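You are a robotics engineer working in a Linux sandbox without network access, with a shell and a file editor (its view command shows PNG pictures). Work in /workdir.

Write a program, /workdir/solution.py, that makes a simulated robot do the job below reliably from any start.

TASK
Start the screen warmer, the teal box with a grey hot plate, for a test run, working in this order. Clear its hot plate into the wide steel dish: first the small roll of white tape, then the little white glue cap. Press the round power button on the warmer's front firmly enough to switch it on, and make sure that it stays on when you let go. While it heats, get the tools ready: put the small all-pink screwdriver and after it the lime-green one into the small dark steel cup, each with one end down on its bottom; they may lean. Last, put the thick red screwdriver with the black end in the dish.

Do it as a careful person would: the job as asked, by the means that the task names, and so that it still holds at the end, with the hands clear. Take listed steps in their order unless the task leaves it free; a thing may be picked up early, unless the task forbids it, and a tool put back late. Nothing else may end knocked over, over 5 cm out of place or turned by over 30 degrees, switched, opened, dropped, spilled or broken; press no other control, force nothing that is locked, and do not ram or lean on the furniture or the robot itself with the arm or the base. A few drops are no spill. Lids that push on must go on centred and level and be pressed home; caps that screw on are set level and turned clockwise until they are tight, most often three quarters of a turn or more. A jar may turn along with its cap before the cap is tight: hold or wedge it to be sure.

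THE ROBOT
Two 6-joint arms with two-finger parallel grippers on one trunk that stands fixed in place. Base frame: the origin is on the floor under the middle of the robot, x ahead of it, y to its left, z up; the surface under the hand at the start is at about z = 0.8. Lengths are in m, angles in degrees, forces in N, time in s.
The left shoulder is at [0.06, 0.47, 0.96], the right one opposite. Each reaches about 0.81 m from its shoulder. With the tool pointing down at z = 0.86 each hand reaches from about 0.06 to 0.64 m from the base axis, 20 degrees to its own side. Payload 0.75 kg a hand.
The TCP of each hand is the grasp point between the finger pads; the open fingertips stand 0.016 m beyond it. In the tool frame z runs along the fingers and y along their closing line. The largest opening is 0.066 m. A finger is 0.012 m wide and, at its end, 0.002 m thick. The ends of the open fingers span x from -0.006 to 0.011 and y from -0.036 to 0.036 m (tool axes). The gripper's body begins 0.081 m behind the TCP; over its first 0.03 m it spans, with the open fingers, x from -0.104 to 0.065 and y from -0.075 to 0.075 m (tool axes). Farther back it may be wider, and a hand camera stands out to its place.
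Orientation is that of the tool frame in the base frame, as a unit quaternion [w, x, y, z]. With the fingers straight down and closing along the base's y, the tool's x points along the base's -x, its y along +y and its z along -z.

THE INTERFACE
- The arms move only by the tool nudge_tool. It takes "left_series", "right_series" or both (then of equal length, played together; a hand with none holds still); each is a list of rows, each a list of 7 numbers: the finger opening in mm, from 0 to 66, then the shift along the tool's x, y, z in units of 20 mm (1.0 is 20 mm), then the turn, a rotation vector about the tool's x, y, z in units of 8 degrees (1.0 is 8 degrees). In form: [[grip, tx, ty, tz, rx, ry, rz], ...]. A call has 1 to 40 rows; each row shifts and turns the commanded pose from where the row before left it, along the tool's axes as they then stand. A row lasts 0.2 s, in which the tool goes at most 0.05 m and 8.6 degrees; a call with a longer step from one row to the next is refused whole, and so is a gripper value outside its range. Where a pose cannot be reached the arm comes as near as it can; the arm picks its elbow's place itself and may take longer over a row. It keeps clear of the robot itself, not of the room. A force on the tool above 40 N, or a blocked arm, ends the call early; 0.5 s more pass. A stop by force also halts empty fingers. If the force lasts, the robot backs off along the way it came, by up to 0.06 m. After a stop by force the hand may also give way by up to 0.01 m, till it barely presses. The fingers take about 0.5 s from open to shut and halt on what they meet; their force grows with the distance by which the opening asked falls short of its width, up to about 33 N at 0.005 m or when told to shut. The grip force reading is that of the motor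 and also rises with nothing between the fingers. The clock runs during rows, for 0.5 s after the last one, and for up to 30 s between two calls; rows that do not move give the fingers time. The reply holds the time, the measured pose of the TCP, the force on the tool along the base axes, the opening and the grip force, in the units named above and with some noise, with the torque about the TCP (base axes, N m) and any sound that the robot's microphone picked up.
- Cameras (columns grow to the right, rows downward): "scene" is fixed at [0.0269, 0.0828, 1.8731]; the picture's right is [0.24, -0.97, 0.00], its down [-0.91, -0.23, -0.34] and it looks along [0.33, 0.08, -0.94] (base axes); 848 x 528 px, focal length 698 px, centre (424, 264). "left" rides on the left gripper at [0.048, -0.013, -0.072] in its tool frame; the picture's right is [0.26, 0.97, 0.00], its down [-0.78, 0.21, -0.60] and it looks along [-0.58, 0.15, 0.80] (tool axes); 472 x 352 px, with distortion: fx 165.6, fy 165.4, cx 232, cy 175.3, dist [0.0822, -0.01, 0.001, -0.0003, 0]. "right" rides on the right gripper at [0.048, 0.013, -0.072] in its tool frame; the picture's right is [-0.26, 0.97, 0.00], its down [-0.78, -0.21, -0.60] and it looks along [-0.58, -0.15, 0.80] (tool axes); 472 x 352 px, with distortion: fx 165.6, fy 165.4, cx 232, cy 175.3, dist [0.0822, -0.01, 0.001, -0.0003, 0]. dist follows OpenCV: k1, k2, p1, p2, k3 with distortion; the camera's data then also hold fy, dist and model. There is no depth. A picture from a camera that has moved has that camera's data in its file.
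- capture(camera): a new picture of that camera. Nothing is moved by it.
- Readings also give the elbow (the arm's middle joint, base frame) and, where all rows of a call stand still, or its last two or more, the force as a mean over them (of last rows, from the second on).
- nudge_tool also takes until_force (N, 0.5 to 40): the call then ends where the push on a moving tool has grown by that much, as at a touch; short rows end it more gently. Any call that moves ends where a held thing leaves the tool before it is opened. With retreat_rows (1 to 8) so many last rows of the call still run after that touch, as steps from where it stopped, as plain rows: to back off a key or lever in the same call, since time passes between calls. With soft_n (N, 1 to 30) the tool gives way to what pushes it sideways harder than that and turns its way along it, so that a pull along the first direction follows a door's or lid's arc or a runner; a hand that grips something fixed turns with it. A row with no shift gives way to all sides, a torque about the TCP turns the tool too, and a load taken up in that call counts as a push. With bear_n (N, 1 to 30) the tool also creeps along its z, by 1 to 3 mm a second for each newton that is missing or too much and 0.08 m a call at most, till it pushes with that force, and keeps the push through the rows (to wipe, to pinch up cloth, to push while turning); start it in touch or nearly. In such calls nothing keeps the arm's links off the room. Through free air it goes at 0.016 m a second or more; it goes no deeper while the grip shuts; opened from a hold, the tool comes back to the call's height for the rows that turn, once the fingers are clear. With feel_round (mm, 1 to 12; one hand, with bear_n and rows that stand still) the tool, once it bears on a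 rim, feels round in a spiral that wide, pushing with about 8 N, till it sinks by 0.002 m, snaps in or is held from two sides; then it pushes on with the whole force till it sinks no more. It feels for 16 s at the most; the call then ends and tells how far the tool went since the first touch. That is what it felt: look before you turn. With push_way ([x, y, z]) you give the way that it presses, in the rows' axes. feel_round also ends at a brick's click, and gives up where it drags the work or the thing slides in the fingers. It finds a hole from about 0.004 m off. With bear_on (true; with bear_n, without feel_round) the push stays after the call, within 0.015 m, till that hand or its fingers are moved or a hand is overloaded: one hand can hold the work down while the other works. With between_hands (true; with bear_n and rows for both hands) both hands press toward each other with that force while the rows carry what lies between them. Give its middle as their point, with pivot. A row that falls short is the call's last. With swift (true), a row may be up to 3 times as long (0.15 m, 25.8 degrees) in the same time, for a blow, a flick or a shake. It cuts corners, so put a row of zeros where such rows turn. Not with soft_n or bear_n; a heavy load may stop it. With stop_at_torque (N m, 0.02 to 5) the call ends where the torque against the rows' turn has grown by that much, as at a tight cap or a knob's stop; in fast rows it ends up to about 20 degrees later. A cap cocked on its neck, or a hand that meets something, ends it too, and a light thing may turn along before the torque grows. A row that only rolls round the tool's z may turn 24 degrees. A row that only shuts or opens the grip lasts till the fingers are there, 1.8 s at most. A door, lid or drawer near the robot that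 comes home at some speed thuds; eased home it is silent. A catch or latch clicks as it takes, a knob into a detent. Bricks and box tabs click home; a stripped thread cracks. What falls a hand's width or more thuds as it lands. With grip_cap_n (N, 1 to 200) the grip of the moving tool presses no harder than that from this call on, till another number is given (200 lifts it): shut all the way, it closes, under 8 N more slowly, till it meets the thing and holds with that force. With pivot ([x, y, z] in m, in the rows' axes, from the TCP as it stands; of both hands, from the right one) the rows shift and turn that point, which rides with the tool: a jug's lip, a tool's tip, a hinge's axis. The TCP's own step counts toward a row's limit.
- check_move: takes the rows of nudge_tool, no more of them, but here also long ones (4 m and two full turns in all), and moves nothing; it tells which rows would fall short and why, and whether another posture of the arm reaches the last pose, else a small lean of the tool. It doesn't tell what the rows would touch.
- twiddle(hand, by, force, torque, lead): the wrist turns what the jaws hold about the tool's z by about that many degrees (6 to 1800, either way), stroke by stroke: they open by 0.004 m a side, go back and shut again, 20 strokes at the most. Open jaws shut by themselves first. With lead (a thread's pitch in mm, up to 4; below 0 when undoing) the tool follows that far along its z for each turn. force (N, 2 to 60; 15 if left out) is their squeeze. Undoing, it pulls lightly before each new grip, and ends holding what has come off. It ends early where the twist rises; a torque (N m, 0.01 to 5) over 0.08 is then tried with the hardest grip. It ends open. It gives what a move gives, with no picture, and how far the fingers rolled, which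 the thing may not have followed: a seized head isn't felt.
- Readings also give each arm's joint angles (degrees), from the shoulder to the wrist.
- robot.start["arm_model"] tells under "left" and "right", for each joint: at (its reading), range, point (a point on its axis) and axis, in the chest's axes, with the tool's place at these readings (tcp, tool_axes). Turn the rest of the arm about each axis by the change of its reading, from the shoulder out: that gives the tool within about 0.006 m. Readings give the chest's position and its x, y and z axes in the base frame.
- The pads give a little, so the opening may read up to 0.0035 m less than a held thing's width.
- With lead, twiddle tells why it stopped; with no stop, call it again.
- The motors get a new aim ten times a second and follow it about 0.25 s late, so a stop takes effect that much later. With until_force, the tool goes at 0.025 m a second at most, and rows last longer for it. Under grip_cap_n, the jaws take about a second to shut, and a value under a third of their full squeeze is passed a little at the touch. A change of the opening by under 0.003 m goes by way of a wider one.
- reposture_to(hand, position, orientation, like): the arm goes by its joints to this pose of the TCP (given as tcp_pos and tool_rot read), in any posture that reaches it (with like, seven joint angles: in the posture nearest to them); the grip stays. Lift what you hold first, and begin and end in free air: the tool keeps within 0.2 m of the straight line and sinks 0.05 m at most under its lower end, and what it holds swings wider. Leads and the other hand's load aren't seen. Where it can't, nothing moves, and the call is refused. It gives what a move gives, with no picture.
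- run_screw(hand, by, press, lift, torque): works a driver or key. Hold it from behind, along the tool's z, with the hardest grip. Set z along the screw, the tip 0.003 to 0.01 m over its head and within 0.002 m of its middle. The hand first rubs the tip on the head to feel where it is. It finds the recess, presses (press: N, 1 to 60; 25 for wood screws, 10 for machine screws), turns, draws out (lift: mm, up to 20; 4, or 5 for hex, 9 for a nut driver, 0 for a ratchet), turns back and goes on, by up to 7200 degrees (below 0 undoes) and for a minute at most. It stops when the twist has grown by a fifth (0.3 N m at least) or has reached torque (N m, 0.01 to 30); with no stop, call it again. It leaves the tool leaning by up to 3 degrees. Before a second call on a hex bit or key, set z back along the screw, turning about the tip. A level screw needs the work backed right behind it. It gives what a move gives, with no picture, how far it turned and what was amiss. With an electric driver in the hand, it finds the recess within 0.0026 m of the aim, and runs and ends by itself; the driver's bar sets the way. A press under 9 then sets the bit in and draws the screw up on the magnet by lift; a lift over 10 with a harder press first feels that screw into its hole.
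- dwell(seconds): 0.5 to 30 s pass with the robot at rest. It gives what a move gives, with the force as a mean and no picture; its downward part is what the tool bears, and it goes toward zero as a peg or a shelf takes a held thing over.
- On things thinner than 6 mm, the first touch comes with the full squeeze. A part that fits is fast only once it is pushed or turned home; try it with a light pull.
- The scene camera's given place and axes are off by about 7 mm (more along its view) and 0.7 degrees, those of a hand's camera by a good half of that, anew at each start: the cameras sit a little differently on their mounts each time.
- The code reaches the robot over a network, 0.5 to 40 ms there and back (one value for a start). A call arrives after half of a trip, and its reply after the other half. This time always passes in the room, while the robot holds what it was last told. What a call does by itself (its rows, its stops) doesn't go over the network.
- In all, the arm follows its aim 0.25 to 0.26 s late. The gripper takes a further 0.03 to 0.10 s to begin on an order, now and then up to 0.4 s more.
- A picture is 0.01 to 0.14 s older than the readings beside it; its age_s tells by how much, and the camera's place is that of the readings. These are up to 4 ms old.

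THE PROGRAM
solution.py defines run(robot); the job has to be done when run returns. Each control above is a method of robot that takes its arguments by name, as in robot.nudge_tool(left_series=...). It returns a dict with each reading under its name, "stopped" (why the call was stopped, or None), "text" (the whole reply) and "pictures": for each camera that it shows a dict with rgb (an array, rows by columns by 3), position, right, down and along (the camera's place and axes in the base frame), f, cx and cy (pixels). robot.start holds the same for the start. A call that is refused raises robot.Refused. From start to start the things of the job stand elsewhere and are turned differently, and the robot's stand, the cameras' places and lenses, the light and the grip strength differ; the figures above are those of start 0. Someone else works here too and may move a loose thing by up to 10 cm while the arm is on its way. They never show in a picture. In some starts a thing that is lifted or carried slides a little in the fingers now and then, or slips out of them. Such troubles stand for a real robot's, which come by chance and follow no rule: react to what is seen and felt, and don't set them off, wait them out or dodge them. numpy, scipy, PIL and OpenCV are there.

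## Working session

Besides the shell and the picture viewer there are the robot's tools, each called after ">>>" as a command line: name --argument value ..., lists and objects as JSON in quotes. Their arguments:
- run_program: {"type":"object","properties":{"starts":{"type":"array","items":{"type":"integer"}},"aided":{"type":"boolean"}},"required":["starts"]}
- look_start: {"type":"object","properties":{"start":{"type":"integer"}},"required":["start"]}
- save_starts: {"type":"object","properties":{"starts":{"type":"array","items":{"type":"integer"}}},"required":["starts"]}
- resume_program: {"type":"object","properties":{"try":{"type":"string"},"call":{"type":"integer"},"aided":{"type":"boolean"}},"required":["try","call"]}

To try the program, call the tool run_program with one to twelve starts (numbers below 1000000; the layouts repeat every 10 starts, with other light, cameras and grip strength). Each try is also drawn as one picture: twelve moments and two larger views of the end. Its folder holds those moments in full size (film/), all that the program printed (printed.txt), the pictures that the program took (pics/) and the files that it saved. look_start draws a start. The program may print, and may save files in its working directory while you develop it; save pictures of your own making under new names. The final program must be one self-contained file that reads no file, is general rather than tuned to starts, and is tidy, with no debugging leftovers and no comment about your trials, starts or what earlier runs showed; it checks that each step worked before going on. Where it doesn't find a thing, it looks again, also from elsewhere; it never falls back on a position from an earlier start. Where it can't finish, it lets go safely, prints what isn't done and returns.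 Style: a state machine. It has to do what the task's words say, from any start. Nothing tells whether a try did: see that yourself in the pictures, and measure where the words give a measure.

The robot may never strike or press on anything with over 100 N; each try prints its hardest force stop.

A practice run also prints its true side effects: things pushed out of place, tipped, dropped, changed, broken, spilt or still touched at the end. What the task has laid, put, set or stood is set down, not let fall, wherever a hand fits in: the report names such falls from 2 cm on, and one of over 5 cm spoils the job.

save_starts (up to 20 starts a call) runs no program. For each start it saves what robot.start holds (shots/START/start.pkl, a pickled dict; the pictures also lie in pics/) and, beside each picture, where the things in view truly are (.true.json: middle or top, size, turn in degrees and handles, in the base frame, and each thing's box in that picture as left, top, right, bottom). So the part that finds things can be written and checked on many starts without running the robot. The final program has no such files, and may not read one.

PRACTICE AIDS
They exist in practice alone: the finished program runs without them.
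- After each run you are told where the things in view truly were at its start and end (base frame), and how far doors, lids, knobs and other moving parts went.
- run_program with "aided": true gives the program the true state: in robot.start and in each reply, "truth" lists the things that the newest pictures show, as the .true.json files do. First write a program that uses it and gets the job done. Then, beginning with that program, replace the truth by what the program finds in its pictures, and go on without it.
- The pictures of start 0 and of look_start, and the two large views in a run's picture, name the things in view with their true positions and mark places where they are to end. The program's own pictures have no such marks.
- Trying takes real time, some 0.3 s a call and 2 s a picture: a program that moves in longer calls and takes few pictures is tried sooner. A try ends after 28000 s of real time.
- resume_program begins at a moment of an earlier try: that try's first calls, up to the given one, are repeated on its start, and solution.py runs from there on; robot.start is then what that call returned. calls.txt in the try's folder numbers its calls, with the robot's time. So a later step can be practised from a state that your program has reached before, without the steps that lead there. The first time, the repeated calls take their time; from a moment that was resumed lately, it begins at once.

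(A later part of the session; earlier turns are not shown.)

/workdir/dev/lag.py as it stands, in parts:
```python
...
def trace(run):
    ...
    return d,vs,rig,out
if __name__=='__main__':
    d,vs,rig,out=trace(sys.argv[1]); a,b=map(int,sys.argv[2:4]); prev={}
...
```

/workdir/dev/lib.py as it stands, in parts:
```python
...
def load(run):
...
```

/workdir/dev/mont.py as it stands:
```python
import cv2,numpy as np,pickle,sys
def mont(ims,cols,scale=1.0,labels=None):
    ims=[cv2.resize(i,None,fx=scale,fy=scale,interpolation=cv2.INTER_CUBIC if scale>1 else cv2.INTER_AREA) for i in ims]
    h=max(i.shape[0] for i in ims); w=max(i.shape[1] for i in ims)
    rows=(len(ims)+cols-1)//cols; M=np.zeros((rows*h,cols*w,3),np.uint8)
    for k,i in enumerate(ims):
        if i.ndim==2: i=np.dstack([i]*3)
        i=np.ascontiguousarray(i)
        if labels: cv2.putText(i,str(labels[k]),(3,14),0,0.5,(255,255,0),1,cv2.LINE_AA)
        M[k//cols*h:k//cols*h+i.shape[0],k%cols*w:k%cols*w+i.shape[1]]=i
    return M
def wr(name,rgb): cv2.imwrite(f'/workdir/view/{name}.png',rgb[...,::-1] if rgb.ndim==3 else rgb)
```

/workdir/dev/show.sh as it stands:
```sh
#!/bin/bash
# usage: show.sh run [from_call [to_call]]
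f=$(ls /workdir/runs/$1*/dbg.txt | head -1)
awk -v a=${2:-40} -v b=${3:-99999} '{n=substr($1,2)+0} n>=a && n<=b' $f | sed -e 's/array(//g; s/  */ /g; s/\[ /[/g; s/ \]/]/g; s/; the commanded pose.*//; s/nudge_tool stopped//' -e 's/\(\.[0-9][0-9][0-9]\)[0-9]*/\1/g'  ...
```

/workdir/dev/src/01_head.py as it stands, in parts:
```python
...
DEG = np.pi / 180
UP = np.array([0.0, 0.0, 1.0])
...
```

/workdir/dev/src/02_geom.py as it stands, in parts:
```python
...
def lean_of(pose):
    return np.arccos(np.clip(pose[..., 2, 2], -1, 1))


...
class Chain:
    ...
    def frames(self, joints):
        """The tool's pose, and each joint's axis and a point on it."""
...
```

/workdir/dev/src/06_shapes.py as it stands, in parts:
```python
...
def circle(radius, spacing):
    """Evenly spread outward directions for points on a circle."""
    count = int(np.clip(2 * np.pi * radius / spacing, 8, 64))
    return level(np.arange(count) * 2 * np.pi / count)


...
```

```bash
cd /workdir; cat > dev/inhand.py <<'EOF'
exec(open('/workdir/dev/lib.py').read())
d,vs,rig=load(sys.argv[1]); name=sys.argv[2]; side=sys.argv[3]; a,b=map(int,sys.argv[4:6])
for i,(n,k,r) in enumerate(d['calls']):
    if 'truth' in r and a<=i+1<=b and n=='nudge_tool':
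        rig.readings=r; P=rig.arms[side].pose
        for t in r['truth']:
            if name in t['name']:
                c=np.array(t['centre']); print(i+1,'tcp',P[:3,3],'tilt',round(180-lean_of(P)/DEG),'true',c,'in hand',((c-P[:3,3])@P[:3,:3]*1e3).round(1),'tilt',t['tilt'],'yaw',t['yaw'],t['foot_top_z'],'open',round(rig.arms[side].opening*1e3,1),[x['centre'][:2] for x in r['truth'] if len(sys.argv)>6 and sys.argv[6] in x['name']])
EOF
python3 dev/inhand.py 008_start0 tape left 53 100
```

```text
53 tcp [0.4218 0.5955 0.9083] tilt 46 true [0.425 0.58  0.891] in hand [ 1.4 -0.8 23.4] tilt 0 yaw -90.0 [0.884, 0.898] open 46.9 []
54 tcp [0.4251 0.588  0.9021] tilt 46 true [0.425 0.58  0.891] in hand [ 2.7 -2.1 13.3] tilt 0 yaw -90.0 [0.884, 0.898] open 46.9 []
55 tcp [0.4254 0.5877 0.902 ] tilt 47 true [0.426 0.58  0.891] in hand [ 2.7 -1.3 13.1] tilt 0 yaw -89.0 [0.884, 0.898] open 31.5 []
56 tcp [0.4225 0.5857 0.9296] tilt 47 true [0.423 0.578 0.919] in hand [ 2.7 -0.9 12.8] tilt 3 yaw -89.0 [0.91, 0.927] open 31.5 []
58 tcp [0.5157 0.0446 0.914 ] tilt 35 true [0.515 0.031 0.904] in hand [ 4.9  3.8 15.7] tilt 81 yaw 50.0 [0.884, 0.924] open 31.5 []
60 tcp [0.5965 0.0051 0.8812] tilt 45 true [ 0.6   -0.005  0.864] in hand [ 5.3 -4.7 18.9] tilt 1 yaw -58.0 [0.857, 0.872] open 31.5 []
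62 tcp [0.5964 0.003  0.8824] tilt 46 true [ 0.6   -0.007  0.866] in hand [ 5.  -4.4 18.4] tilt 2 yaw -58.0 [0.858, 0.873] open 31.5 []
64 tcp [0.5971 0.0033 0.8828] tilt 46 true [ 0.601 -0.007  0.866] in hand [ 5.  -4.3 19. ] tilt 2 yaw -58.0 [0.858, 0.874] open 31.5 []
65 tcp [0.597  0.0028 0.8832] tilt 46 true [ 0.6   -0.008  0.867] in hand [ 4.8 -5.2 18.4] tilt 2 yaw -58.0 [0.859, 0.874] open 31.5 []
66 tcp [0.5971 0.0023 0.8841] tilt 46 true [ 0.601 -0.008  0.867] in hand [ 5.3 -4.2 19.2] tilt 2 yaw -58.0 [0.859, 0.875] open 31.5 []
67 tcp [0.6004 0.0003 0.8825] tilt 48 true [ 0.604 -0.01   0.866] in hand [ 5.6 -4.6 18.4] tilt 4 yaw -58.0 [0.857, 0.875] open 31.5 []
68 tcp [0.5993 0.0008 0.8768] tilt 48 true [ 0.603 -0.01   0.86 ] in hand [ 5.6 -4.9 18.9] tilt 4 yaw -58.0 [0.852, 0.869] open 31.5 []
69 tcp [0.5975 0.0024 0.8692] tilt 47 true [ 0.601 -0.008  0.853] in hand [ 5.1 -4.7 18.3] tilt 3 yaw -58.0 [0.844, 0.861] open 31.5 []
70 tcp [0.5955 0.0012 0.8398] tilt 46 true [ 0.599 -0.009  0.823] in hand [ 5.4 -4.4 18.8] tilt 2 yaw -59.0 [0.815, 0.831] open 31.5 []
71 tcp [0.5975 0.0029 0.8397] tilt 46 true [ 0.601 -0.007  0.823] in hand [ 5.3 -4.4 18.5] tilt 2 yaw -58.0 [0.815, 0.831] open 31.5 []
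72 tcp [0.5996 0.0006 0.8383] tilt 47 true [ 0.603 -0.01   0.822] in hand [ 5.2 -4.9 18.4] tilt 3 yaw -58.0 [0.814, 0.83] open 31.5 []
73 tcp [0.5999 0.0002 0.8378] tilt 48 true [ 0.603 -0.01   0.822] in hand [ 5.3 -4.8 17.7] tilt 2 yaw -58.0 [0.814, 0.829] open 31.5 []
75 tcp [0.5931 0.0062 0.8464] tilt 44 true [ 0.596 -0.004  0.83 ] in hand [ 4.8 -4.9 18.3] tilt 1 yaw -58.0 [0.822, 0.837] open 31.5 []
77 tcp [0.5141 0.0419 0.8851] tilt 34 true [0.514 0.026 0.872] in hand [ 5.5  3.4 19.6] tilt 79 yaw 58.0 [0.852, 0.892] open 31.5 []
79 tcp [0.5958 0.0043 0.883 ] tilt 45 true [ 0.599 -0.006  0.867] in hand [ 4.5 -4.8 18.2] tilt 0 yaw -59.0 [0.859, 0.874] open 31.5 []
81 tcp [0.5961 0.0041 0.8831] tilt 45 true [ 0.599 -0.006  0.867] in hand [ 4.9 -4.8 17.9] tilt 0 yaw -59.0 [0.859, 0.874] open 31.5 []
83 tcp [0.5981 0.0026 0.886 ] tilt 47 true [ 0.602 -0.008  0.87 ] in hand [ 4.4 -4.5 18.6] tilt 1 yaw -59.0 [0.862, 0.877] open 31.5 []
84 tcp [0.5963 0.001  0.8847] tilt 47 true [ 0.6   -0.01   0.869] in hand [ 4.2 -4.6 18.5] tilt 1 yaw -59.0 [0.861, 0.876] open 31.5 []
85 tcp [0.5959 0.0015 0.884 ] tilt 46 true [ 0.599 -0.009  0.868] in hand [ 4.8 -4.7 18.2] tilt 1 yaw -59.0 [0.86, 0.875] open 31.5 []
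86 tcp [0.5981 0.0008 0.876 ] tilt 47 true [ 0.602 -0.01   0.86 ] in hand [ 4.6 -4.5 18.6] tilt 1 yaw -59.0 [0.852, 0.867] open 31.5 []
87 tcp [0.5986 0.0023 0.8713] tilt 47 true [ 0.602 -0.008  0.855] in hand [ 5.2 -4.6 18.3] tilt 1 yaw -59.0 [0.847, 0.863] open 31.5 []
88 tcp [0.5967 0.0028 0.8641] tilt 47 true [ 0.6   -0.008  0.848] in hand [ 4.6 -4.9 18.4] tilt 1 yaw -59.0 [0.84, 0.855] open 31.5 []
89 tcp [0.5953 0.0031 0.8434] tilt 46 true [ 0.599 -0.007  0.827] in hand [ 4.9 -4.2 18.6] tilt 0 yaw -59.0 [0.82, 0.834] open 31.5 []
90 tcp [0.5971 0.0014 0.8443] tilt 47 true [ 0.6   -0.009  0.828] in hand [ 5.4 -4.9 18.1] tilt 1 yaw -59.0 [0.82, 0.836] open 31.5 []
91 tcp [0.5984 0.0003 0.8371] tilt 47 true [ 0.602 -0.01   0.821] in hand [ 5.  -4.4 18.3] tilt 0 yaw -59.0 [0.814, 0.828] open 31.5 []
92 tcp [ 0.599 -0.     0.837] tilt 47 true [ 0.602 -0.011  0.821] in hand [ 5.  -5.3 18.2] tilt 0 yaw -59.0 [0.814, 0.828] open 31.5 []
94 tcp [0.5901 0.008  0.838 ] tilt 43 true [ 0.593 -0.002  0.822] in hand [ 4.2 -4.6 18. ] tilt 2 yaw -59.0 [0.814, 0.829] open 31.5 []
95 tcp [0.4277 0.5881 0.9473] tilt 46 true [0.43  0.574 0.93 ] in hand [ 2.8 -1.1 22.3] tilt 2 yaw -88.0 [0.922, 0.938] open 31.5 []
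96 tcp [0.4269 0.5877 0.9081] tilt 47 true [0.429 0.574 0.891] in hand [ 3.1 -1.5 21.8] tilt 0 yaw -88.0 [0.884, 0.898] open 31.5 []
97 tcp [0.4271 0.5878 0.9047] tilt 47 true [0.429 0.574 0.891] in hand [ 0.4 -1.6 19.5] tilt 0 yaw -88.0 [0.884, 0.898] open 31.5 []
98 tcp [0.427  0.588  0.9028] tilt 47 true [0.429 0.574 0.891] in hand [-1.1 -1.5 18.3] tilt 0 yaw -88.0 [0.884, 0.898] open 31.5 []
99 tcp [0.4268 0.5876 0.9017] tilt 47 true [0.429 0.574 0.891] in hand [-1.7 -1.2 17.3] tilt 0 yaw -88.0 [0.884, 0.898] open 40.6 []
100 tcp [0.4111 0.6192 0.925 ] tilt 47 true [0.427 0.573 0.891] in hand [-8.7  5.9 58.6] tilt 0 yaw -87.0 [0.884, 0.898] open 40.6 []
```

```bash
cd /workdir; dev/show.sh 008_start1 40 999 'moved|viewpoint|gone' | cut -c1-150 | head -230
```

```text
[40 115s] match tape roll 0.47 ([0.425, 0.578, 0.895]), [0., 0., 1.])) [0, 17, 18]
[40 115s] match glue cap 0.2 ([0.440, 0.577, 0.893]), [0., 0., 1.])) [0, 17, 18]
[40 115s] ===== NEXT tape roll
[41 115s] ===== FIND tape roll
[46 131s] match tape roll 0.45 ([0.426, 0.579 , 0.893]), [0., 0., 1.])) [20, 21, 22]
[46 131s] ===== PICK tape roll
[46 131s] plans [1.37 1.94]
[46 131s] grasp [2.169 48.631 124.524] place [4.285 -3.444 -38.844 0. 0.]
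[49 145s] steer [0.074 0.611 -0.192] [-2.337 2.742 -1.765] [2.6 -1.3 5.9] 82
[50 145s] follow tape roll 0.6 [1.288 -1.688 0.] [23]
[53 149s] steer [1.612 -1.449 4.361] [-0.408 3.360 11.244] [0.2 -0.8 -6.1] 88
[54 149s] follow tape roll 0.47 [-0.246 0.491 0.] [24]
[55 150s] steer [-1.200 -0.027 0.888] [-1.620 3.303 12.135] [17.7 -2.2 -3.5] 89
[56 152s] steer [0.257 0.649 0.076] [-1.399 3.977 12.253] [17.4 -2.4 -4.8] 92
[57 154s] gripped 0.031 0.033 11.3
[58 157s] ===== CARRY tape roll
[59 157s] load tape roll 0.32 0.031 [-0.714 -0.189 1.676 -0. -0.012 -0.099] 25
[61 162s] follow steel dish 0.5 [2.647 -2.316 0.] [26]
[61 162s] ===== PUT tape roll
[61 162s] replan 1.42 [4.075 -3.527 -41.523 0. 0.]
[63 169s] load tape roll 0.32 0.031 [0.969 0.069 -0.379 -0. 1.601 -0.165] 27
[63 169s] replan 1.42 [4.075 -3.527 -41.523 0. 0.]
[65 171s] load tape roll 0.3 0.031 [0.475 0.294 -0.128 0. 1.919 -0.517] 28
[67 173s] steer [-0.214 0.867 0.126] [1.813 2.849 1.855] [6.3 -5.6 3.5] 43
[69 176s] steer [-1.161 -0.638 -0.169] [-0.850 2.780 -4.013] [3. -3.7 5.8] 45
[71 179s] steer [-0.311 -1.741 2.814] [-0.347 -0.183 2.861] [-20.6 20.3 2.4] 45
[73 182s] steer [-1.750 0.744 -3.483] [-3.069 2.116 -6.395] [1.9 -0.3 6.2] 45
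[75 187s] ===== CHECK tape roll
[81 205s] match steel dish 0.47 ([0.591, -0.015, 0.823]), [0., 0., 1.])) [29, 30]
[81 205s] match tape roll 0.48 ([0.597, -0.022 , 0.821]), [0., 0., 1.])) [29, 30]
[81 205s] CHECK tape roll True True
[81 205s] ===== NEXT tape roll
[82 205s] ===== FIND glue cap
[91 231s] match glue cap 0.4 ([0.339, 0.584, 0.900]), [0., 0., 1.])) [34, 35, 36]
[91 231s] ===== PICK glue cap
[91 231s] plans [0.53 1.58]
[91 231s] grasp [3.775 40.630 -123.190] place [-10.507 16.919 -49.110 0. 0.]
[94 252s] steer [-0.175 -0.103 0.777] [-2.644 3.173 0.437] [-4.9 -3. 2.3] 88
[95 252s] follow glue cap 0.05 [6.07 5.522 0.] [37]
[95 252s] SETBACK the glue cap is no longer where it was
[95 252s] ===== RECOVER glue cap
[97 256s] ===== NEXT glue cap
[98 256s] ===== FIND glue cap
[104 267s] match glue cap 0.43 ([0.356, 0.579 , 0.897]), [0., 0., 1.])) [39, 40, 41]
[104 267s] ===== PICK glue cap
[104 267s] plans [0.53 1.6]
[104 267s] grasp [3.775 40.630 -123.190] place [-10.507 16.919 -49.110 0. 0.]
[108 289s] steer [0.049 -0.395 1.119] [-0.654 4.096 3.596] [-11.5 -7.9 -1.2] 85
[109 289s] follow glue cap 0.59 [1.654 1.189 0.] [42]
[112 293s] steer [0.590 0.377 -0.275] [-1.448 1.855 10.616] [13.3 8.7 -2.8] 92
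[113 293s] follow glue cap 0.64 [-0.068 0.255 0.] [43]
[115 296s] steer [-0.781 0.482 -1.214] [-2.323 2.288 7.797] [10.9 7.3 -1.7] 94
[117 299s] steer [0.650 0.933 1.513] [-0.375 2.922 10.944] [8.8 6.5 -5.9] 97
[118 301s] gripped 0.011 0.012 10.6
[119 304s] ===== CARRY glue cap
[120 304s] load glue cap 0.62 0.011 [-0.845 0.168 0.137 0. -2.715 -0.490] 44
[122 312s] follow steel dish 0.42 [-0.244 -0.216 0.] [45]
[122 312s] ===== PUT glue cap
[122 312s] replan 0.54 [-9.448 18.496 -47.952 0. 0.]
[124 319s] load glue cap 0.61 0.011 [-1.883 0.653 1.345 0. 1.486 -0.038] 46
[124 319s] replan 0.54 [-9.448 18.496 -47.952 0. 0.]
[126 322s] load glue cap 0.58 0.011 [-1.495 0.526 0.985 -0. 2.304 -0.084] 47
[129 325s] steer [-0.158 -0.381 3.145] [2.155 4.758 1.714] [8.6 -7.3 4.] 48
[132 329s] steer [0.956 -0.878 3.225] [1.738 1.839 1.336] [-20.9 17.6 0.8] 51
[133 331s] steer [0.047 -0.258 -1.288] [1.895 1.661 0.012] [-18.1 15.9 2.9] 50
[135 334s] steer [-0.238 0.611 -0.907] [-0.077 3.665 -6.417] [7.3 -5.9 6.5] 52
[137 338s] ===== CHECK glue cap
[143 357s] match steel dish 0.47 ([0.590, -0.009, 0.824]), [0., 0., 1.])) [48, 49]
[143 357s] match tape roll 0.46 ([0.596, -0.013, 0.820]), [0., 0., 1.])) [48, 49]
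[143 357s] CHECK tape roll True True
[143 357s] match glue cap 0.39 ([0.579, 0.007, 0.825]), [0., 0., 1.])) [48, 49]
[143 357s] CHECK glue cap True True
[143 357s] ===== NEXT glue cap
[144 357s] ===== PRESS power button
[148 371s] button 0.678 [0.311 0.57 0.839] [51, 52]
[148 371s] display [9. 11. 14. 14.] 52
[148 371s] press 0.179 [0.815 -0.038 -0.577]
[153 382s] steer [0.13 -0.754 1.885] [-0.620 6.383 2.952] [-3.7 0.7 -12.] 168
[156 386s] steer [-1.076 -0.629 -1.066] [-1.476 5.822 0.350] [-3.9 -5.9 2.3] 166
[157 387s] push [-3.964 1.380 1.361] 0.343 [-4. -4.9 7.4] False
[158 388s] push [-2.640 1.005 1.166] 0.318 [-5.3 -4.2 7.8] False
[159 388s] push [-1.590 0.479 0.334] 0.566 [-5.2 -4. 7.8] False
[160 389s] SOUND ['heard: click']
[160 389s] push [0.019 -0.074 -0.012] 0.254 [-8. -3.9 8.6] True
[166 400s] display [7. 9. 11. 11.] 53
[166 400s] SETBACK the warmer did not stay on
[166 400s] ===== RECOVER power button
[168 404s] ===== NEXT power button
[169 404s] ===== PRESS power button
[173 409s] button 0.685 [0.311 0.569 0.839] [55, 56]
[173 409s] display [6. 8. 10. 10.] 56
[173 409s] press 0.217 [0.813 -0.039 -0.579]
[178 420s] steer [-0.230 0.420 0.036] [-0.105 8.627 4.618] [-1.3 -2.2 -12.6] 168
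[181 424s] steer [-0.148 0.949 0.323] [-0.887 6.000 0.539] [-2.3 -4. -1.2] 166
[182 425s] push [-5.146 -1.015 -0.216] 0.594 [-6.5 -4.6 2.5] False
[183 426s] push [-3.539 0.151 0.226] 0.291 [-6.8 -5.4 4.6] False
[184 427s] push [-2.424 0.326 0.544] 0.477 [-6.7 -5.1 5.6] False
[185 428s] SOUND ['heard: click']
[185 428s] push [-0.883 0.187 0.751] 0.235 [-8.3 -5.4 7.] True
[191 438s] display [32. 116. 248. 253.] 57
[191 438s] ===== NEXT power button
[192 438s] ===== FIND pink screwdriver
[198 454s] match pink screwdriver 0.6 ([0.499, -0.228, 0.807]), [0.135, 0.990, -0.013])) [59, 60, 61]
[198 454s] ===== PICK pink screwdriver
[198 454s] plans [1.01 1.]
[198 454s] grasp [21.565 81.558 -0.005] place [-3.702 -15.582 84.692 33.381 -1.521]
[201 470s] steer [-0.597 0.791 1.095] [-1.231 2.625 1.986] [-0.1 -0.6 2.2] 61
[202 470s] follow pink screwdriver 0.61 [0.599 -0.250 0.] [62]
[204 474s] steer [-0.000 0.349 1.177] [-2.268 0.211 -1.158] [-8.2 -4.4 2.6] 64
[205 474s] follow pink screwdriver 0.61 [-0.211 -0.296 0.] [63]
[206 475s] steer [-0.451 -0.609 -1.172] [-2.777 -0.369 -2.34] [2.7 2.7 5.7] 65
[208 478s] steer [0.437 -0.552 -3.036] [-1.810 -1.360 -8.400] [9.1 7.1 15.8] 67
[209 479s] gripped 0.010 0.012 25.2
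[210 482s] ===== CARRY pink screwdriver
[211 482s] load pink screwdriver 0.46 0.010 [-5.586 -0.113 2.204 -0. -3.917 -0.390] 64
[213 487s] follow steel cup 0.41 [-0.400 1.290 0.] [65]
[213 487s] ===== PUT pink screwdriver
[213 487s] replan 0.44 [-3.646 -15.646 83.514 33.545 -0.189]
[215 494s] load pink screwdriver 0.5 0.010 [0.181 0.03 2.027 0. 2.473 0.290] 66
[215 494s] replan 0.44 [-3.646 -15.646 83.514 33.545 -0.189]
[217 497s] load pink screwdriver 0.45 0.010 [-0.240 -0.072 -0.675 0. -0.858 0.057] 67
[220 500s] steer [0.364 -1.139 3.533] [-0.504 -0.259 13.141] [6.3 8.4 2.] 58
[223 504s] steer [0.427 1.318 3.359] [-0.489 2.973 21.607] [-2.6 -0.8 -3.4] 63
[225 507s] steer [0.805 -1.638 -10.505] [0.228 0.166 5.166] [4.8 6.2 4.1] 66
[225 507s] SETBACK the pink screwdriver met something on its way down
[225 507s] ===== RECOVER pink screwdriver
[227 511s] ===== CARRY pink screwdriver
[228 511s] load pink screwdriver 0.49 0.010 [0.476 0.057 1.065 -0. 1.315 -0.070] 68
[230 517s] follow steel cup 0.41 [0.217 -0.182 0.] [69]
[230 517s] ===== PUT pink screwdriver
[230 517s] replan 0.44 [-3.849 -15.607 83.274 33.536 -0.663]
[232 525s] load pink screwdriver 0.46 0.010 [0.124 0.115 1.245 0. 0.762 -0.112] 70
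[232 525s] replan 0.44 [-3.918 -15.603 83.128 33.564 -1.617]
[234 527s] load pink screwdriver 0.47 0.010 [-0.502 -0.049 2.223 0. 0.207 -0.311] 71
[237 530s] steer [0.437 -0.694 10.579] [-0.900 0.678 30.886] [8. 9. -3.3] 57
[239 533s] steer [0.429 1.104 0.084] [2.021 1.064 31.270] [-1. -1. -7.1] 63
[241 537s] steer [-1.332 0.888 -8.150] [-0.409 1.679 17.239] [10. 11.9 0.8] 67
[241 537s] SETBACK the pink screwdriver met something on its way down
[241 537s] ===== RECOVER pink screwdriver
[245 548s] steer [-0.166 0.439 -0.321] [-2.582 0.202 -3.217] [-6.3 -3.8 5.7] 67
[247 552s] ===== NEXT pink screwdriver
[248 552s] ===== FIND pink screwdriver
[254 563s] match pink screwdriver 0.61 ([0.501, -0.229, 0.806]), [0.121, 0.992, 0.])) [73, 74, 75]
[254 563s] ===== PICK pink screwdriver
[254 563s] plans [0.82 0.82]
[254 563s] grasp [23.245 80.739 -0.002] place [-4.905 -15.271 82.044 33.300 -0.938]
[259 578s] steer [1.296 -0.296 4.198] [-0.903 2.724 11.904] [11.9 7.3 -0.5] 58
[260 578s] follow pink screwdriver 0.64 [-0.456 1.427 0.] [76]
[263 582s] steer [0.060 -0.241 -3.236] [-1.571 -0.423 -2.769] [4.3 3.1 5.6] 62
[264 582s] follow pink screwdriver 0.64 [0.173 0.107 0.] [77]
[265 584s] steer [-0.090 0.111 0.633] [-1.713 -0.329 -2.163] [0.3 1.8 5.2] 63
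[266 586s] steer [-0.268 -0.957 -0.701] [-2.008 -1.276 -2.886] [4.4 2.8 5.] 64
[267 587s] gripped 0.010 0.012 24.5
[268 590s] ===== CARRY pink screwdriver
[269 590s] load pink screwdriver 0.68 0.010 [0.452 -0.231 2.839 0. 0.816 0.152] 78
[271 596s] follow steel cup 0.44 [1.484 0.258 0.] [79]
[271 596s] ===== PUT pink screwdriver
[271 596s] replan 0.44 [-3.553 -15.634 83.712 33.497 -1.751]
[273 605s] load pink screwdriver 0.63 0.010 [-0.523 -0.029 1.094 -0. -0.664 -0.041] 80
[273 605s] replan 0.44 [-3.553 -15.634 83.712 33.497 -1.751]
[275 607s] load pink screwdriver 0.59 0.010 [0.370 -0.114 0.033 0. -1.021 -0.247] 81
[276 608s] steer [0.257 0.102 -0.005] [-1.871 2.898 6.170] [-17.9 -20.7 -2.9] 51
[279 613s] steer [-0.733 0.902 3.233] [-0.664 1.357 11.370] [4.4 4.5 1.2] 57
[281 616s] steer [0.765 0.095 -1.004] [0.017 0.189 5.461] [4.2 5.7 4.2] 61
[283 619s] steer [-0.559 -0.470 -2.912] [-1.839 -0.545 -1.833] [3.8 4.3 6.] 64
[285 624s] ===== CHECK pink screwdriver
[291 643s] match steel cup 0.32 ([0.427 , 0.063, 0.824]), [0., 0., 1.])) [82, 83]
[291 643s] match pink screwdriver 0.59 ([0.429, 0.078, 0.843]), [0.083, 0.669, 0.738])) [82, 83]
[291 643s] CHECK pink screwdriver True True
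[291 643s] ===== NEXT pink screwdriver
[292 643s] ===== FIND lime-green screwdriver
[299 668s] match lime-green screwdriver 0.6 ([0.376, 0.233, 0.807]), [-0.798, -0.599, 0.052])) [85, 86, 87]
[299 668s] ===== PICK lime-green screwdriver
[299 668s] plans [0.98 1.09]
[299 668s] grasp [15.465 53.32 0.024] place [-14.081 3.389 -93.906 12.670 6.110]
[303 697s] steer [-0.446 0.914 -1.094] [-0.679 4.520 -6.073] [0.2 -3. 5.1] 111
[304 697s] follow lime-green screwdriver 0.69 [1.596 0.114 0.] [88]
[305 700s] steer [0.284 0.048 0.545] [0.099 4.913 -5.43] [-0.5 -2. 6.3] 113
[306 700s] follow lime-green screwdriver 0.69 [0.006 -0.241 0.] [89]
[307 702s] steer [-0.688 -1.190 0.184] [-0.412 3.955 -5.238] [-0.9 -1.9 6.5] 113
[309 704s] steer [0.783 1.600 -2.003] [1.419 7.151 -9.313] [-8.4 -1.9 16.6] 114
[310 705s] STOPPED  in row 1 (left hand): the force on the tool passed its limit at 40 N (the readings are from after the stop)
[310 705s] SETBACK the left arm stopped in row 1 (left hand): the force on the tool passed its limit at 40 N (the readings are from after the stop)
[310 705s] ===== RECOVER lime-green screwdriver
[312 709s] ===== NEXT lime-green screwdriver
[313 709s] ===== FIND lime-green screwdriver
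[315 715s] SOUND ['heard: thud']
[319 720s] match lime-green screwdriver 0.57 ([0.367, 0.212, 0.809]), [-0.114, -0.993, 0.013])) [91, 92, 93]
[319 720s] ===== PICK lime-green screwdriver
[319 720s] plans [1.15 1.3 2.12 1.81]
[319 720s] grasp [20.240 68.543 6.032] place [-14.380 5.720 -92.492 17.822 1.350]
[322 745s] steer [-0.350 0.163 -0.312] [-0.028 -1.138 -1.956] [-9.5 14.2 0.6] 90
[323 745s] follow lime-green screwdriver 0.65 [0.176 -0.852 0.] [94]
[326 749s] steer [0.359 -1.227 2.43] [-0.042 1.374 -1.016] [-2.4 3. 0.8] 94
[327 749s] follow lime-green screwdriver 0.64 [0.123 -0.807 0.] [95]
[329 751s] steer [-1.582 0.435 -0.202] [-1.223 3.382 -4.914] [1.6 -3.5 4.9] 94
[331 754s] steer [0.155 1.285 -2.009] [-0.931 5.931 -8.859] [2.1 -6.6 11.6] 95
[332 756s] gripped 0.009 0.013 23.6
[333 758s] ===== CARRY lime-green screwdriver
[334 758s] load lime-green screwdriver 0.6 0.009 [-0.213 1.010 -1.158 -0. -0.099 0.669] 96
[336 765s] follow steel cup 0.36 [1.154 -0.992 0.] [97]
[336 765s] ===== PUT lime-green screwdriver
[336 765s] replan 1.01 [-14.667 6.937 -92.316 17.245 3.017]
[338 775s] load lime-green screwdriver 0.6 0.009 [-0.816 -0.04 -0.515 0. -5.765 0.073] 98
[338 775s] replan 0.99 [-14.809 6.150 -92.306 15.595 3.554]
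[340 778s] load lime-green screwdriver 0.61 0.009 [-0.327 0.060 -0.415 -0. 3.842 -0.137] 99
[342 780s] steer [-0.359 0.475 -0.833] [0.493 1.400 -6.03] [1.4 -0.8 6.5] 90
[345 784s] steer [0.731 0.506 2.393] [-0.052 0.453 0.484] [-1. 0.1 0.9] 94
[347 788s] steer [-0.708 -0.022 -1.153] [-1.579 1.144 -6.552] [0.6 -1.6 5.7] 97
[349 791s] steer [-2.754 4.079 -11.933] [-5.262 6.971 -24.040] [3.7 -3.9 14.] 98
[349 791s] SETBACK the lime-green screwdriver met something on its way down
[349 791s] ===== RECOVER lime-green screwdriver
[355 804s] steer [-1.038 0.701 -0.204] [-4.109 4.511 -8.871] [0.8 0.3 8.7] 95
[357 809s] ===== NEXT lime-green screwdriver
[358 809s] ===== FIND lime-green screwdriver
[364 819s] match lime-green screwdriver 0.59 ([0.359, 0.213, 0.808]), [-0.168 , -0.985, 0.027])) [101, 102, 103]
[364 819s] ===== PICK lime-green screwdriver
[364 819s] plans [1.16 1.15 1.95 1.55]
[364 819s] grasp [14.533 48.443 0.927] place [9.115 -13.791 59.969 19.420 -15.099]
[368 843s] steer [0.041 1.045 0.451] [-0.672 1.838 -4.807] [-2.9 5. 3.2] 75
[369 843s] follow lime-green screwdriver 0.58 [-0.992 0.005 0.] [104]
[372 848s] steer [0.293 -0.825 3.258] [0.870 2.407 1.658] [3.8 -8.9 0.3] 82
[373 848s] follow lime-green screwdriver 0.49 [0.065 -0.303 0.] [105]
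[375 850s] steer [0.306 -1.211 3.222] [2.425 0.064 8.694] [4.9 -8.4 -6.5] 84
[377 852s] steer [0.354 1.816 -2.106] [3.037 3.791 4.58] [8.3 -16.9 -1.2] 85
[378 853s] gripped 0.011 0.013 22.9
[379 856s] ===== CARRY lime-green screwdriver
[380 856s] load lime-green screwdriver 0.28 0.011 [-6.003 0.058 0.572 0. -4.755 0.690] 106
[382 861s] follow steel cup 0.34 [-7.883 5.661 0.] [107]
[382 861s] ===== PUT lime-green screwdriver
```

```bash
cd /workdir; cat dev/src/04*.py
```

```text
# ------------------------------------------------------------------------- calibration


class Features:
    """SIFT features of a view, taken from its picture rectified onto the table."""

    def __init__(self, view, bounds):
        height = view.position[2] - NOMINAL_TABLE_Z
        low = np.maximum(view.position[:2] - 2 * height, bounds[0])
        high = np.minimum(view.position[:2] + 2 * height, bounds[1])
        sheet = Sheet(low, high, NOMINAL_TABLE_Z, np.clip(height / 270, 0.6 * MM, 1.1 * MM))
        grey = cv2.cvtColor(view.rgb, cv2.COLOR_RGB2GRAY)
        image = view.sample((255 * (grey / 255) ** 0.6).astype(np.uint8), sheet.points)
        usable = (view.sample(view.clear, sheet.points) > 0.99).astype(np.uint8)
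        usable = cv2.erode(usable, np.ones((9, 9)))
        sift = cv2.SIFT_create(3000, contrastThreshold=0.02, enable_precise_upscale=True)
        spots = {k.pt: k for k in sift.detect(image, usable) if k.size < 14}
        for spot in spots.values():
            spot.angle = 0
        spots, descriptors = sift.compute(image, list(spots.values()))
        if not spots:
            raise Setback(f"the {view.camera} camera shows no detail of the bench")
        self.points = sheet.place([spot.pt[::-1] for spot in spots])
        self.bearings = view.bearings(view.project(self.points))
        self.descriptors = np.sqrt(descriptors / (descriptors.sum(axis=1, keepdims=True) + 1))

    def match(self, other):
        """Index pairs of alike features that also agree about the table's plane."""
        likeness = self.descriptors @ other.descriptors.T
        apart = cdist(self.points, other.points)
        likeness[apart > 0.07] = 0
        rows = np.arange(len(likeness))
        best = likeness.argmax(axis=1)
        mutual = likeness.argmax(axis=0)[best] == rows
        first = likeness[rows, best]
        likeness[rows, best] = 0
        good = mutual & (first > 0.85) & (1 - first < 0.6 * (1 - likeness.max(axis=1)))
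        pairs = np.column_stack([rows[good], best[good]])
        if len(pairs) >= 10:
            here, there = self.points[pairs[:, 0], :2], other.points[pairs[:, 1], :2]
            _, agree = cv2.findHomography(here / MM, there / MM, cv2.RANSAC, 2.5)
            if agree is not None and agree.sum() >= 10:
                return pairs[agree[:, 0] > 0]
        return pairs[:0]


class Calibration:
    """Where the hands and cameras truly are, as opposed to where they are read.

    The unknowns are each arm's joint offsets, each camera's seat on its mount and the
    table's height. They are fitted to features that several views have in common.
    """

    JOINTS = {"left": slice(0, 6), "right": slice(12, 18)}
    MOUNT = {"left": slice(6, 12), "right": slice(18, 24), "scene": slice(24, 30)}
    ARM_SPREAD = [1.0 * DEG] * 3 + [3.0 * DEG] * 3 + [4 * MM] * 3 + [0.4 * DEG] * 3
    SPREAD = np.array(2 * ARM_SPREAD + [8 * MM] * 3 + [0.7 * DEG] * 3 + [5 * MM])
    VIEW_SPREAD = np.array([0.5 * MM] * 3 + [0.12 * DEG] * 3)

    def __init__(self, chains):
        self.chains = chains
        self.values = np.zeros(len(self.SPREAD))

    @property
    def table(self):
        return NOMINAL_TABLE_Z + self.values[-1]

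    def offsets(self, side):
        return self.values[self.JOINTS[side]]

    def correction(self, side, joints, values=None):
        """The motion that takes whatever rides on a hand from its read to its true place."""
        values = self.values if values is None else values
        true, read = self.chains[side].forward(joints + [values[self.JOINTS[side]], np.zeros(6)])
        return true @ np.linalg.inv(read)

    def camera_pose(self, view, values=None):
        values = self.values if values is None else values
        seat = values[self.MOUNT[view.camera]]
        pose = view.read_pose @ make_pose(seat[:3], rotation(seat[3:]))
        if view.camera in SIDES:
            pose = self.correction(view.camera, view.joints, values) @ pose
        return pose

    def fit(self, views, bounds):
        """Adjusts the unknowns; tells for each view how many features bear it out."""
        owner, track, bearings, points = self._tracks([Features(v, bounds) for v in views])
        poses = np.array([self.camera_pose(view) for view in views])
        focal = np.array([view.focal[0] for view in views])[owner]
        across = unit(np.cross(bearings, [0, 1, 0]))
        normals = np.stack([across, np.cross(bearings, across)], axis=1) * focal[:, None, None]
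        for softness in np.maximum(20 * 0.65 ** np.arange(16), 0.7):
            miss = self._step(views, poses, points, owner, track, normals, softness)
        for view in views:
            view.pose = self.camera_pose(view)
        return np.bincount(owner, miss < 1.0, len(views))

    @staticmethod
    def _tracks(features):
        """Joins matched features into tracks that each stand for one point of the bench."""
        first = np.cumsum([0] + [len(f.points) for f in features])
        links = np.concatenate([
            features[i].match(features[j]) + (first[i], first[j])
            for i, j in itertools.combinations(range(len(features)), 2)
        ])
        if len(links) < 100:
            raise Setback("the cameras' pictures have too little in common")
        graph = sparse.coo_matrix((np.ones(len(links)), links.T), shape=(first[-1],) * 2)
        label = connected_components(graph, directed=False)[1]
        shared = np.bincount(label)[label] >= 2
        owner = np.repeat(np.arange(len(features)), np.diff(first))[shared]
        _, sample, track = np.unique(label[shared], return_index=True, return_inverse=True)
        bearings = np.concatenate([f.bearings for f in features])[shared]
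        points = np.concatenate([f.points for f in features])[shared][sample]
        return owner, track, bearings, points

    def _step(self, views, poses, points, owner, track, normals, softness):
        """One Gauss-Newton step of the bundle adjustment; returns the misses in pixels."""
        count, unknowns = len(points), len(self.values)
        size = 6 * len(views) + unknowns

        def rows(values, first_column, width):
            """Sparse Jacobian rows, each with one run of values from its first column on."""
            values = values.reshape(-1, values.shape[-1])
            columns = first_column.reshape(-1, 1) + np.arange(values.shape[1])
            starts = np.arange(len(values) + 1) * values.shape[1]
            shape = (len(values), width)
            return sparse.csr_matrix((values.ravel(), columns.ravel(), starts), shape=shape)

        # Each feature's ray should pass through its point.
        offset = points[track] - poses[owner, :3, 3]
        distance = np.linalg.norm(offset, axis=1)[:, None, None]
        ray = unit(offset)[:, None, :]
        planes = normals @ np.swapaxes(poses[owner, :3, :3], 1, 2)
        error = np.sum(planes * ray, axis=2)
        miss = np.linalg.norm(error, axis=1)
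        weight = (2 / np.sqrt(1 + (miss / softness) ** 2))[:, None, None]
        slope = (planes - error[..., None] * ray) / distance * weight
        turn = np.cross(planes, ray) * weight
        by_point = [rows(slope, np.repeat(3 * track, 2), 3 * count)]
        by_camera = [rows(np.dstack([-slope, turn]), np.repeat(6 * owner, 2), size)]
        errors = [(error * weight[..., 0]).ravel()]

        # Most points lie on the table or on flat things; none lies under it.
        rise = points[:, 2] - self.table
        spread = np.where(rise > 0, 2.5 * MM, 1.5 * MM)
        weight = 0.3 / np.sqrt(spread**2 + rise**2)[:, None]
        by_point.append(rows(weight, 3 * np.arange(count) + 2, 3 * count))
        by_camera.append(rows(-weight, np.full(count, size - 1), size))
        errors.append(rise * weight[:, 0])

        # Each view stands near where the unknowns put it, and these are small.
        prior = np.diag(1 / np.r_[np.tile(self.VIEW_SPREAD, len(views)), self.SPREAD])
        departure = []
        for i, view in enumerate(views):
            expected = self.camera_pose(view)
            departure.append(difference(poses[i], expected))
            for k, probe in enumerate(np.eye(unknowns) * 1e-5):
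                change = difference(self.camera_pose(view, self.values + probe), expected) / 1e-5
                prior[6 * i : 6 * i + 6, k - unknowns] = -change / self.VIEW_SPREAD
        departure = np.r_[np.ravel(departure), self.values] * np.diag(prior)

        by_point, by_camera = sparse.vstack(by_point), sparse.vstack(by_camera)
        errors = np.concatenate(errors)
        blocks = (by_point.T @ by_point + sparse.identity(3 * count)).tobsr((3, 3))
        blocks.data = np.linalg.inv(blocks.data)
        mixed = by_camera.T @ by_point
        pull = by_point.T @ errors
        normal = (by_camera.T @ by_camera - mixed @ blocks @ mixed.T).toarray() + prior.T @ prior
        gradient = by_camera.T @ errors - mixed @ (blocks @ pull) + prior.T @ departure
        step = -np.linalg.solve(normal, gradient)
        points -= (blocks @ (pull + mixed.T @ step)).reshape(-1, 3)
        for i in range(len(views)):
            poses[i] = nudged(poses[i], step[6 * i : 6 * i + 6])
        self.values += step[-unknowns:]
        return miss
```

```bash
cd /workdir; cat > /tmp/a.py <<'EOF'
import sys; sys.argv=['x']
src=open('/workdir/dev/lag.py').read().replace("__name__=='__main__'","False"); exec(src)
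import matplotlib
EOF
python3 /tmp/a.py 2>&1 | tail -1
cat > dev/plot.py <<'EOF'
import numpy as np, cv2
def panel(series,w=420,h=300,title='',xl=None,yl=None):
    im=np.full((h,w,3),255,np.uint8); X=np.concatenate([s[0] for s in series]); Y=np.concatenate([s[1] for s in series])
    xl=xl or (X.min()-1e-6,X.max()+1e-6); yl=yl or (Y.min()-1e-6,Y.max()+1e-6)
    fx=lambda x:35+(np.asarray(x)-xl[0])/(xl[1]-xl[0])*(w-45); fy=lambda y:h-18-(np.asarray(y)-yl[0])/(yl[1]-yl[0])*(h-35)
    def ticks(l):
        s=10**np.floor(np.log10((l[1]-l[0])/2.5)); s*=1 if (l[1]-l[0])/s<8 else 2 if (l[1]-l[0])/s<16 else 5
        return np.arange(np.ceil(l[0]/s),np.floor(l[1]/s)+1)*s
    for t in ticks(xl): cv2.line(im,(int(fx(t)),17),(int(fx(t)),h-18),(225,)*3); cv2.putText(im,f'{t:.3g}',(int(fx(t))-8,h-4),0,.33,(0,0,0))
    for t in ticks(yl): cv2.line(im,(35,int(fy(t))),(w-10,int(fy(t))),(150,)*3 if abs(t)<1e-9 else (225,)*3); cv2.putText(im,f'{t:.3g}',(1,int(fy(t))+3),0,.33,(0,0,0))
    for s in series:
        P=np.column_stack([fx(s[0]),fy(s[1])]).round().astype(np.int32)
        if len(s)>3: cv2.polylines(im,[P],False,s[2],1,cv2.LINE_AA)
        for p in P: cv2.circle(im,tuple(map(int,p)),2,s[2],-1)
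    cv2.putText(im,title,(40,12),0,.42,(0,0,0)); return im
EOF
cat > dev/fric.py <<'EOF'
exec(open('/workdir/dev/lag.py').read().replace("__name__=='__main__'","False"))
from plot import panel
def gravity(chain,q):
    T,ax,pt=chain.frames(q); pts=[(pt[...,1,:]+pt[...,2,:])/2,(pt[...,2,:]+pt[...,4,:])/2,pt[...,4,:]*0.55+T[...,:3,3]*0.45]; m=[1.0,0.8,0.9]; first=[1,2,5]
    tau=np.zeros(q.shape)
    for p,mm,f in zip(pts,m,first):
        t=np.sum(ax*np.cross(p[...,None,:]-pt,-9.81*mm*UP),-1); t[...,f+1:]=0; tau+=t
    return tau
def samples(run):
    d,vs,rig,out=trace(run); R=[]; last={}
    for o in out:
        s=o['side']; qc=o['qc']; dirn=np.zeros(6)
        if s in last and not o['stopped']:
            for j in range(6):
                x=qc[:,j]; moved=(o['q']-last[s])[j]
                k=np.flatnonzero(np.abs(x-x[-1])>(3.5 if j==1 else 2)*DEG)
                if len(k):
                    seg=x[k[-1]:]; sg=np.sign(x[-1]-seg[0])
                    if np.max(sg*(seg-x[-1]))<0.05*DEG: dirn[j]=sg
                elif abs(moved)>0.6*DEG and np.all(np.diff(x)*np.sign(moved)>-0.02*DEG): dirn[j]=np.sign(moved)
            R.append((s,o['i'],gravity(rig.arms[s].chain,o['q']),(qc[-1]-o['q'])/DEG,dirn,o['q']/DEG))
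        last[s]=o['q']
    return R
if __name__=='__main__':
    rows=[]
    for run,side in [a.split(':') for a in sys.argv[1:]]:
        R=[r for r in samples(run) if r[0][0]==side]; G,L,D=(np.array([r[k] for r in R]) for k in (2,3,4))
        rows.append(np.hstack([panel([(G[D[:,j]==s,j] if j not in(0,5) else np.array([r[5][j] for r in R])[D[:,j]==s],L[D[:,j]==s,j],c) for s,c in((1,(220,0,0)),(-1,(0,0,220)))],w=265,h=240,title=f'{run} {side} q{j+1}') for j in range(6)]))
    wr('fric',np.vstack(rows))
EOF
python3 dev/fric.py 008_start1:l 008_start1:r 007_start0:l 007_start1:l 005:l; cat dev/mont.py
```

```text
ModuleNotFoundError: No module named 'matplotlib'
import cv2,numpy as np,pickle,sys
def mont(ims,cols,scale=1.0,labels=None):
    ims=[cv2.resize(i,None,fx=scale,fy=scale,interpolation=cv2.INTER_CUBIC if scale>1 else cv2.INTER_AREA) for i in ims]
    h=max(i.shape[0] for i in ims); w=max(i.shape[1] for i in ims)
    rows=(len(ims)+cols-1)//cols; M=np.zeros((rows*h,cols*w,3),np.uint8)
    for k,i in enumerate(ims):
        if i.ndim==2: i=np.dstack([i]*3)
        i=np.ascontiguousarray(i)
        if labels: cv2.putText(i,str(labels[k]),(3,14),0,0.5,(255,255,0),1,cv2.LINE_AA)
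        M[k//cols*h:k//cols*h+i.shape[0],k%cols*w:k%cols*w+i.shape[1]]=i
    return M
def wr(name,rgb): cv2.imwrite(f'/workdir/view/{name}.png',rgb[...,::-1] if rgb.ndim==3 else rgb)
```

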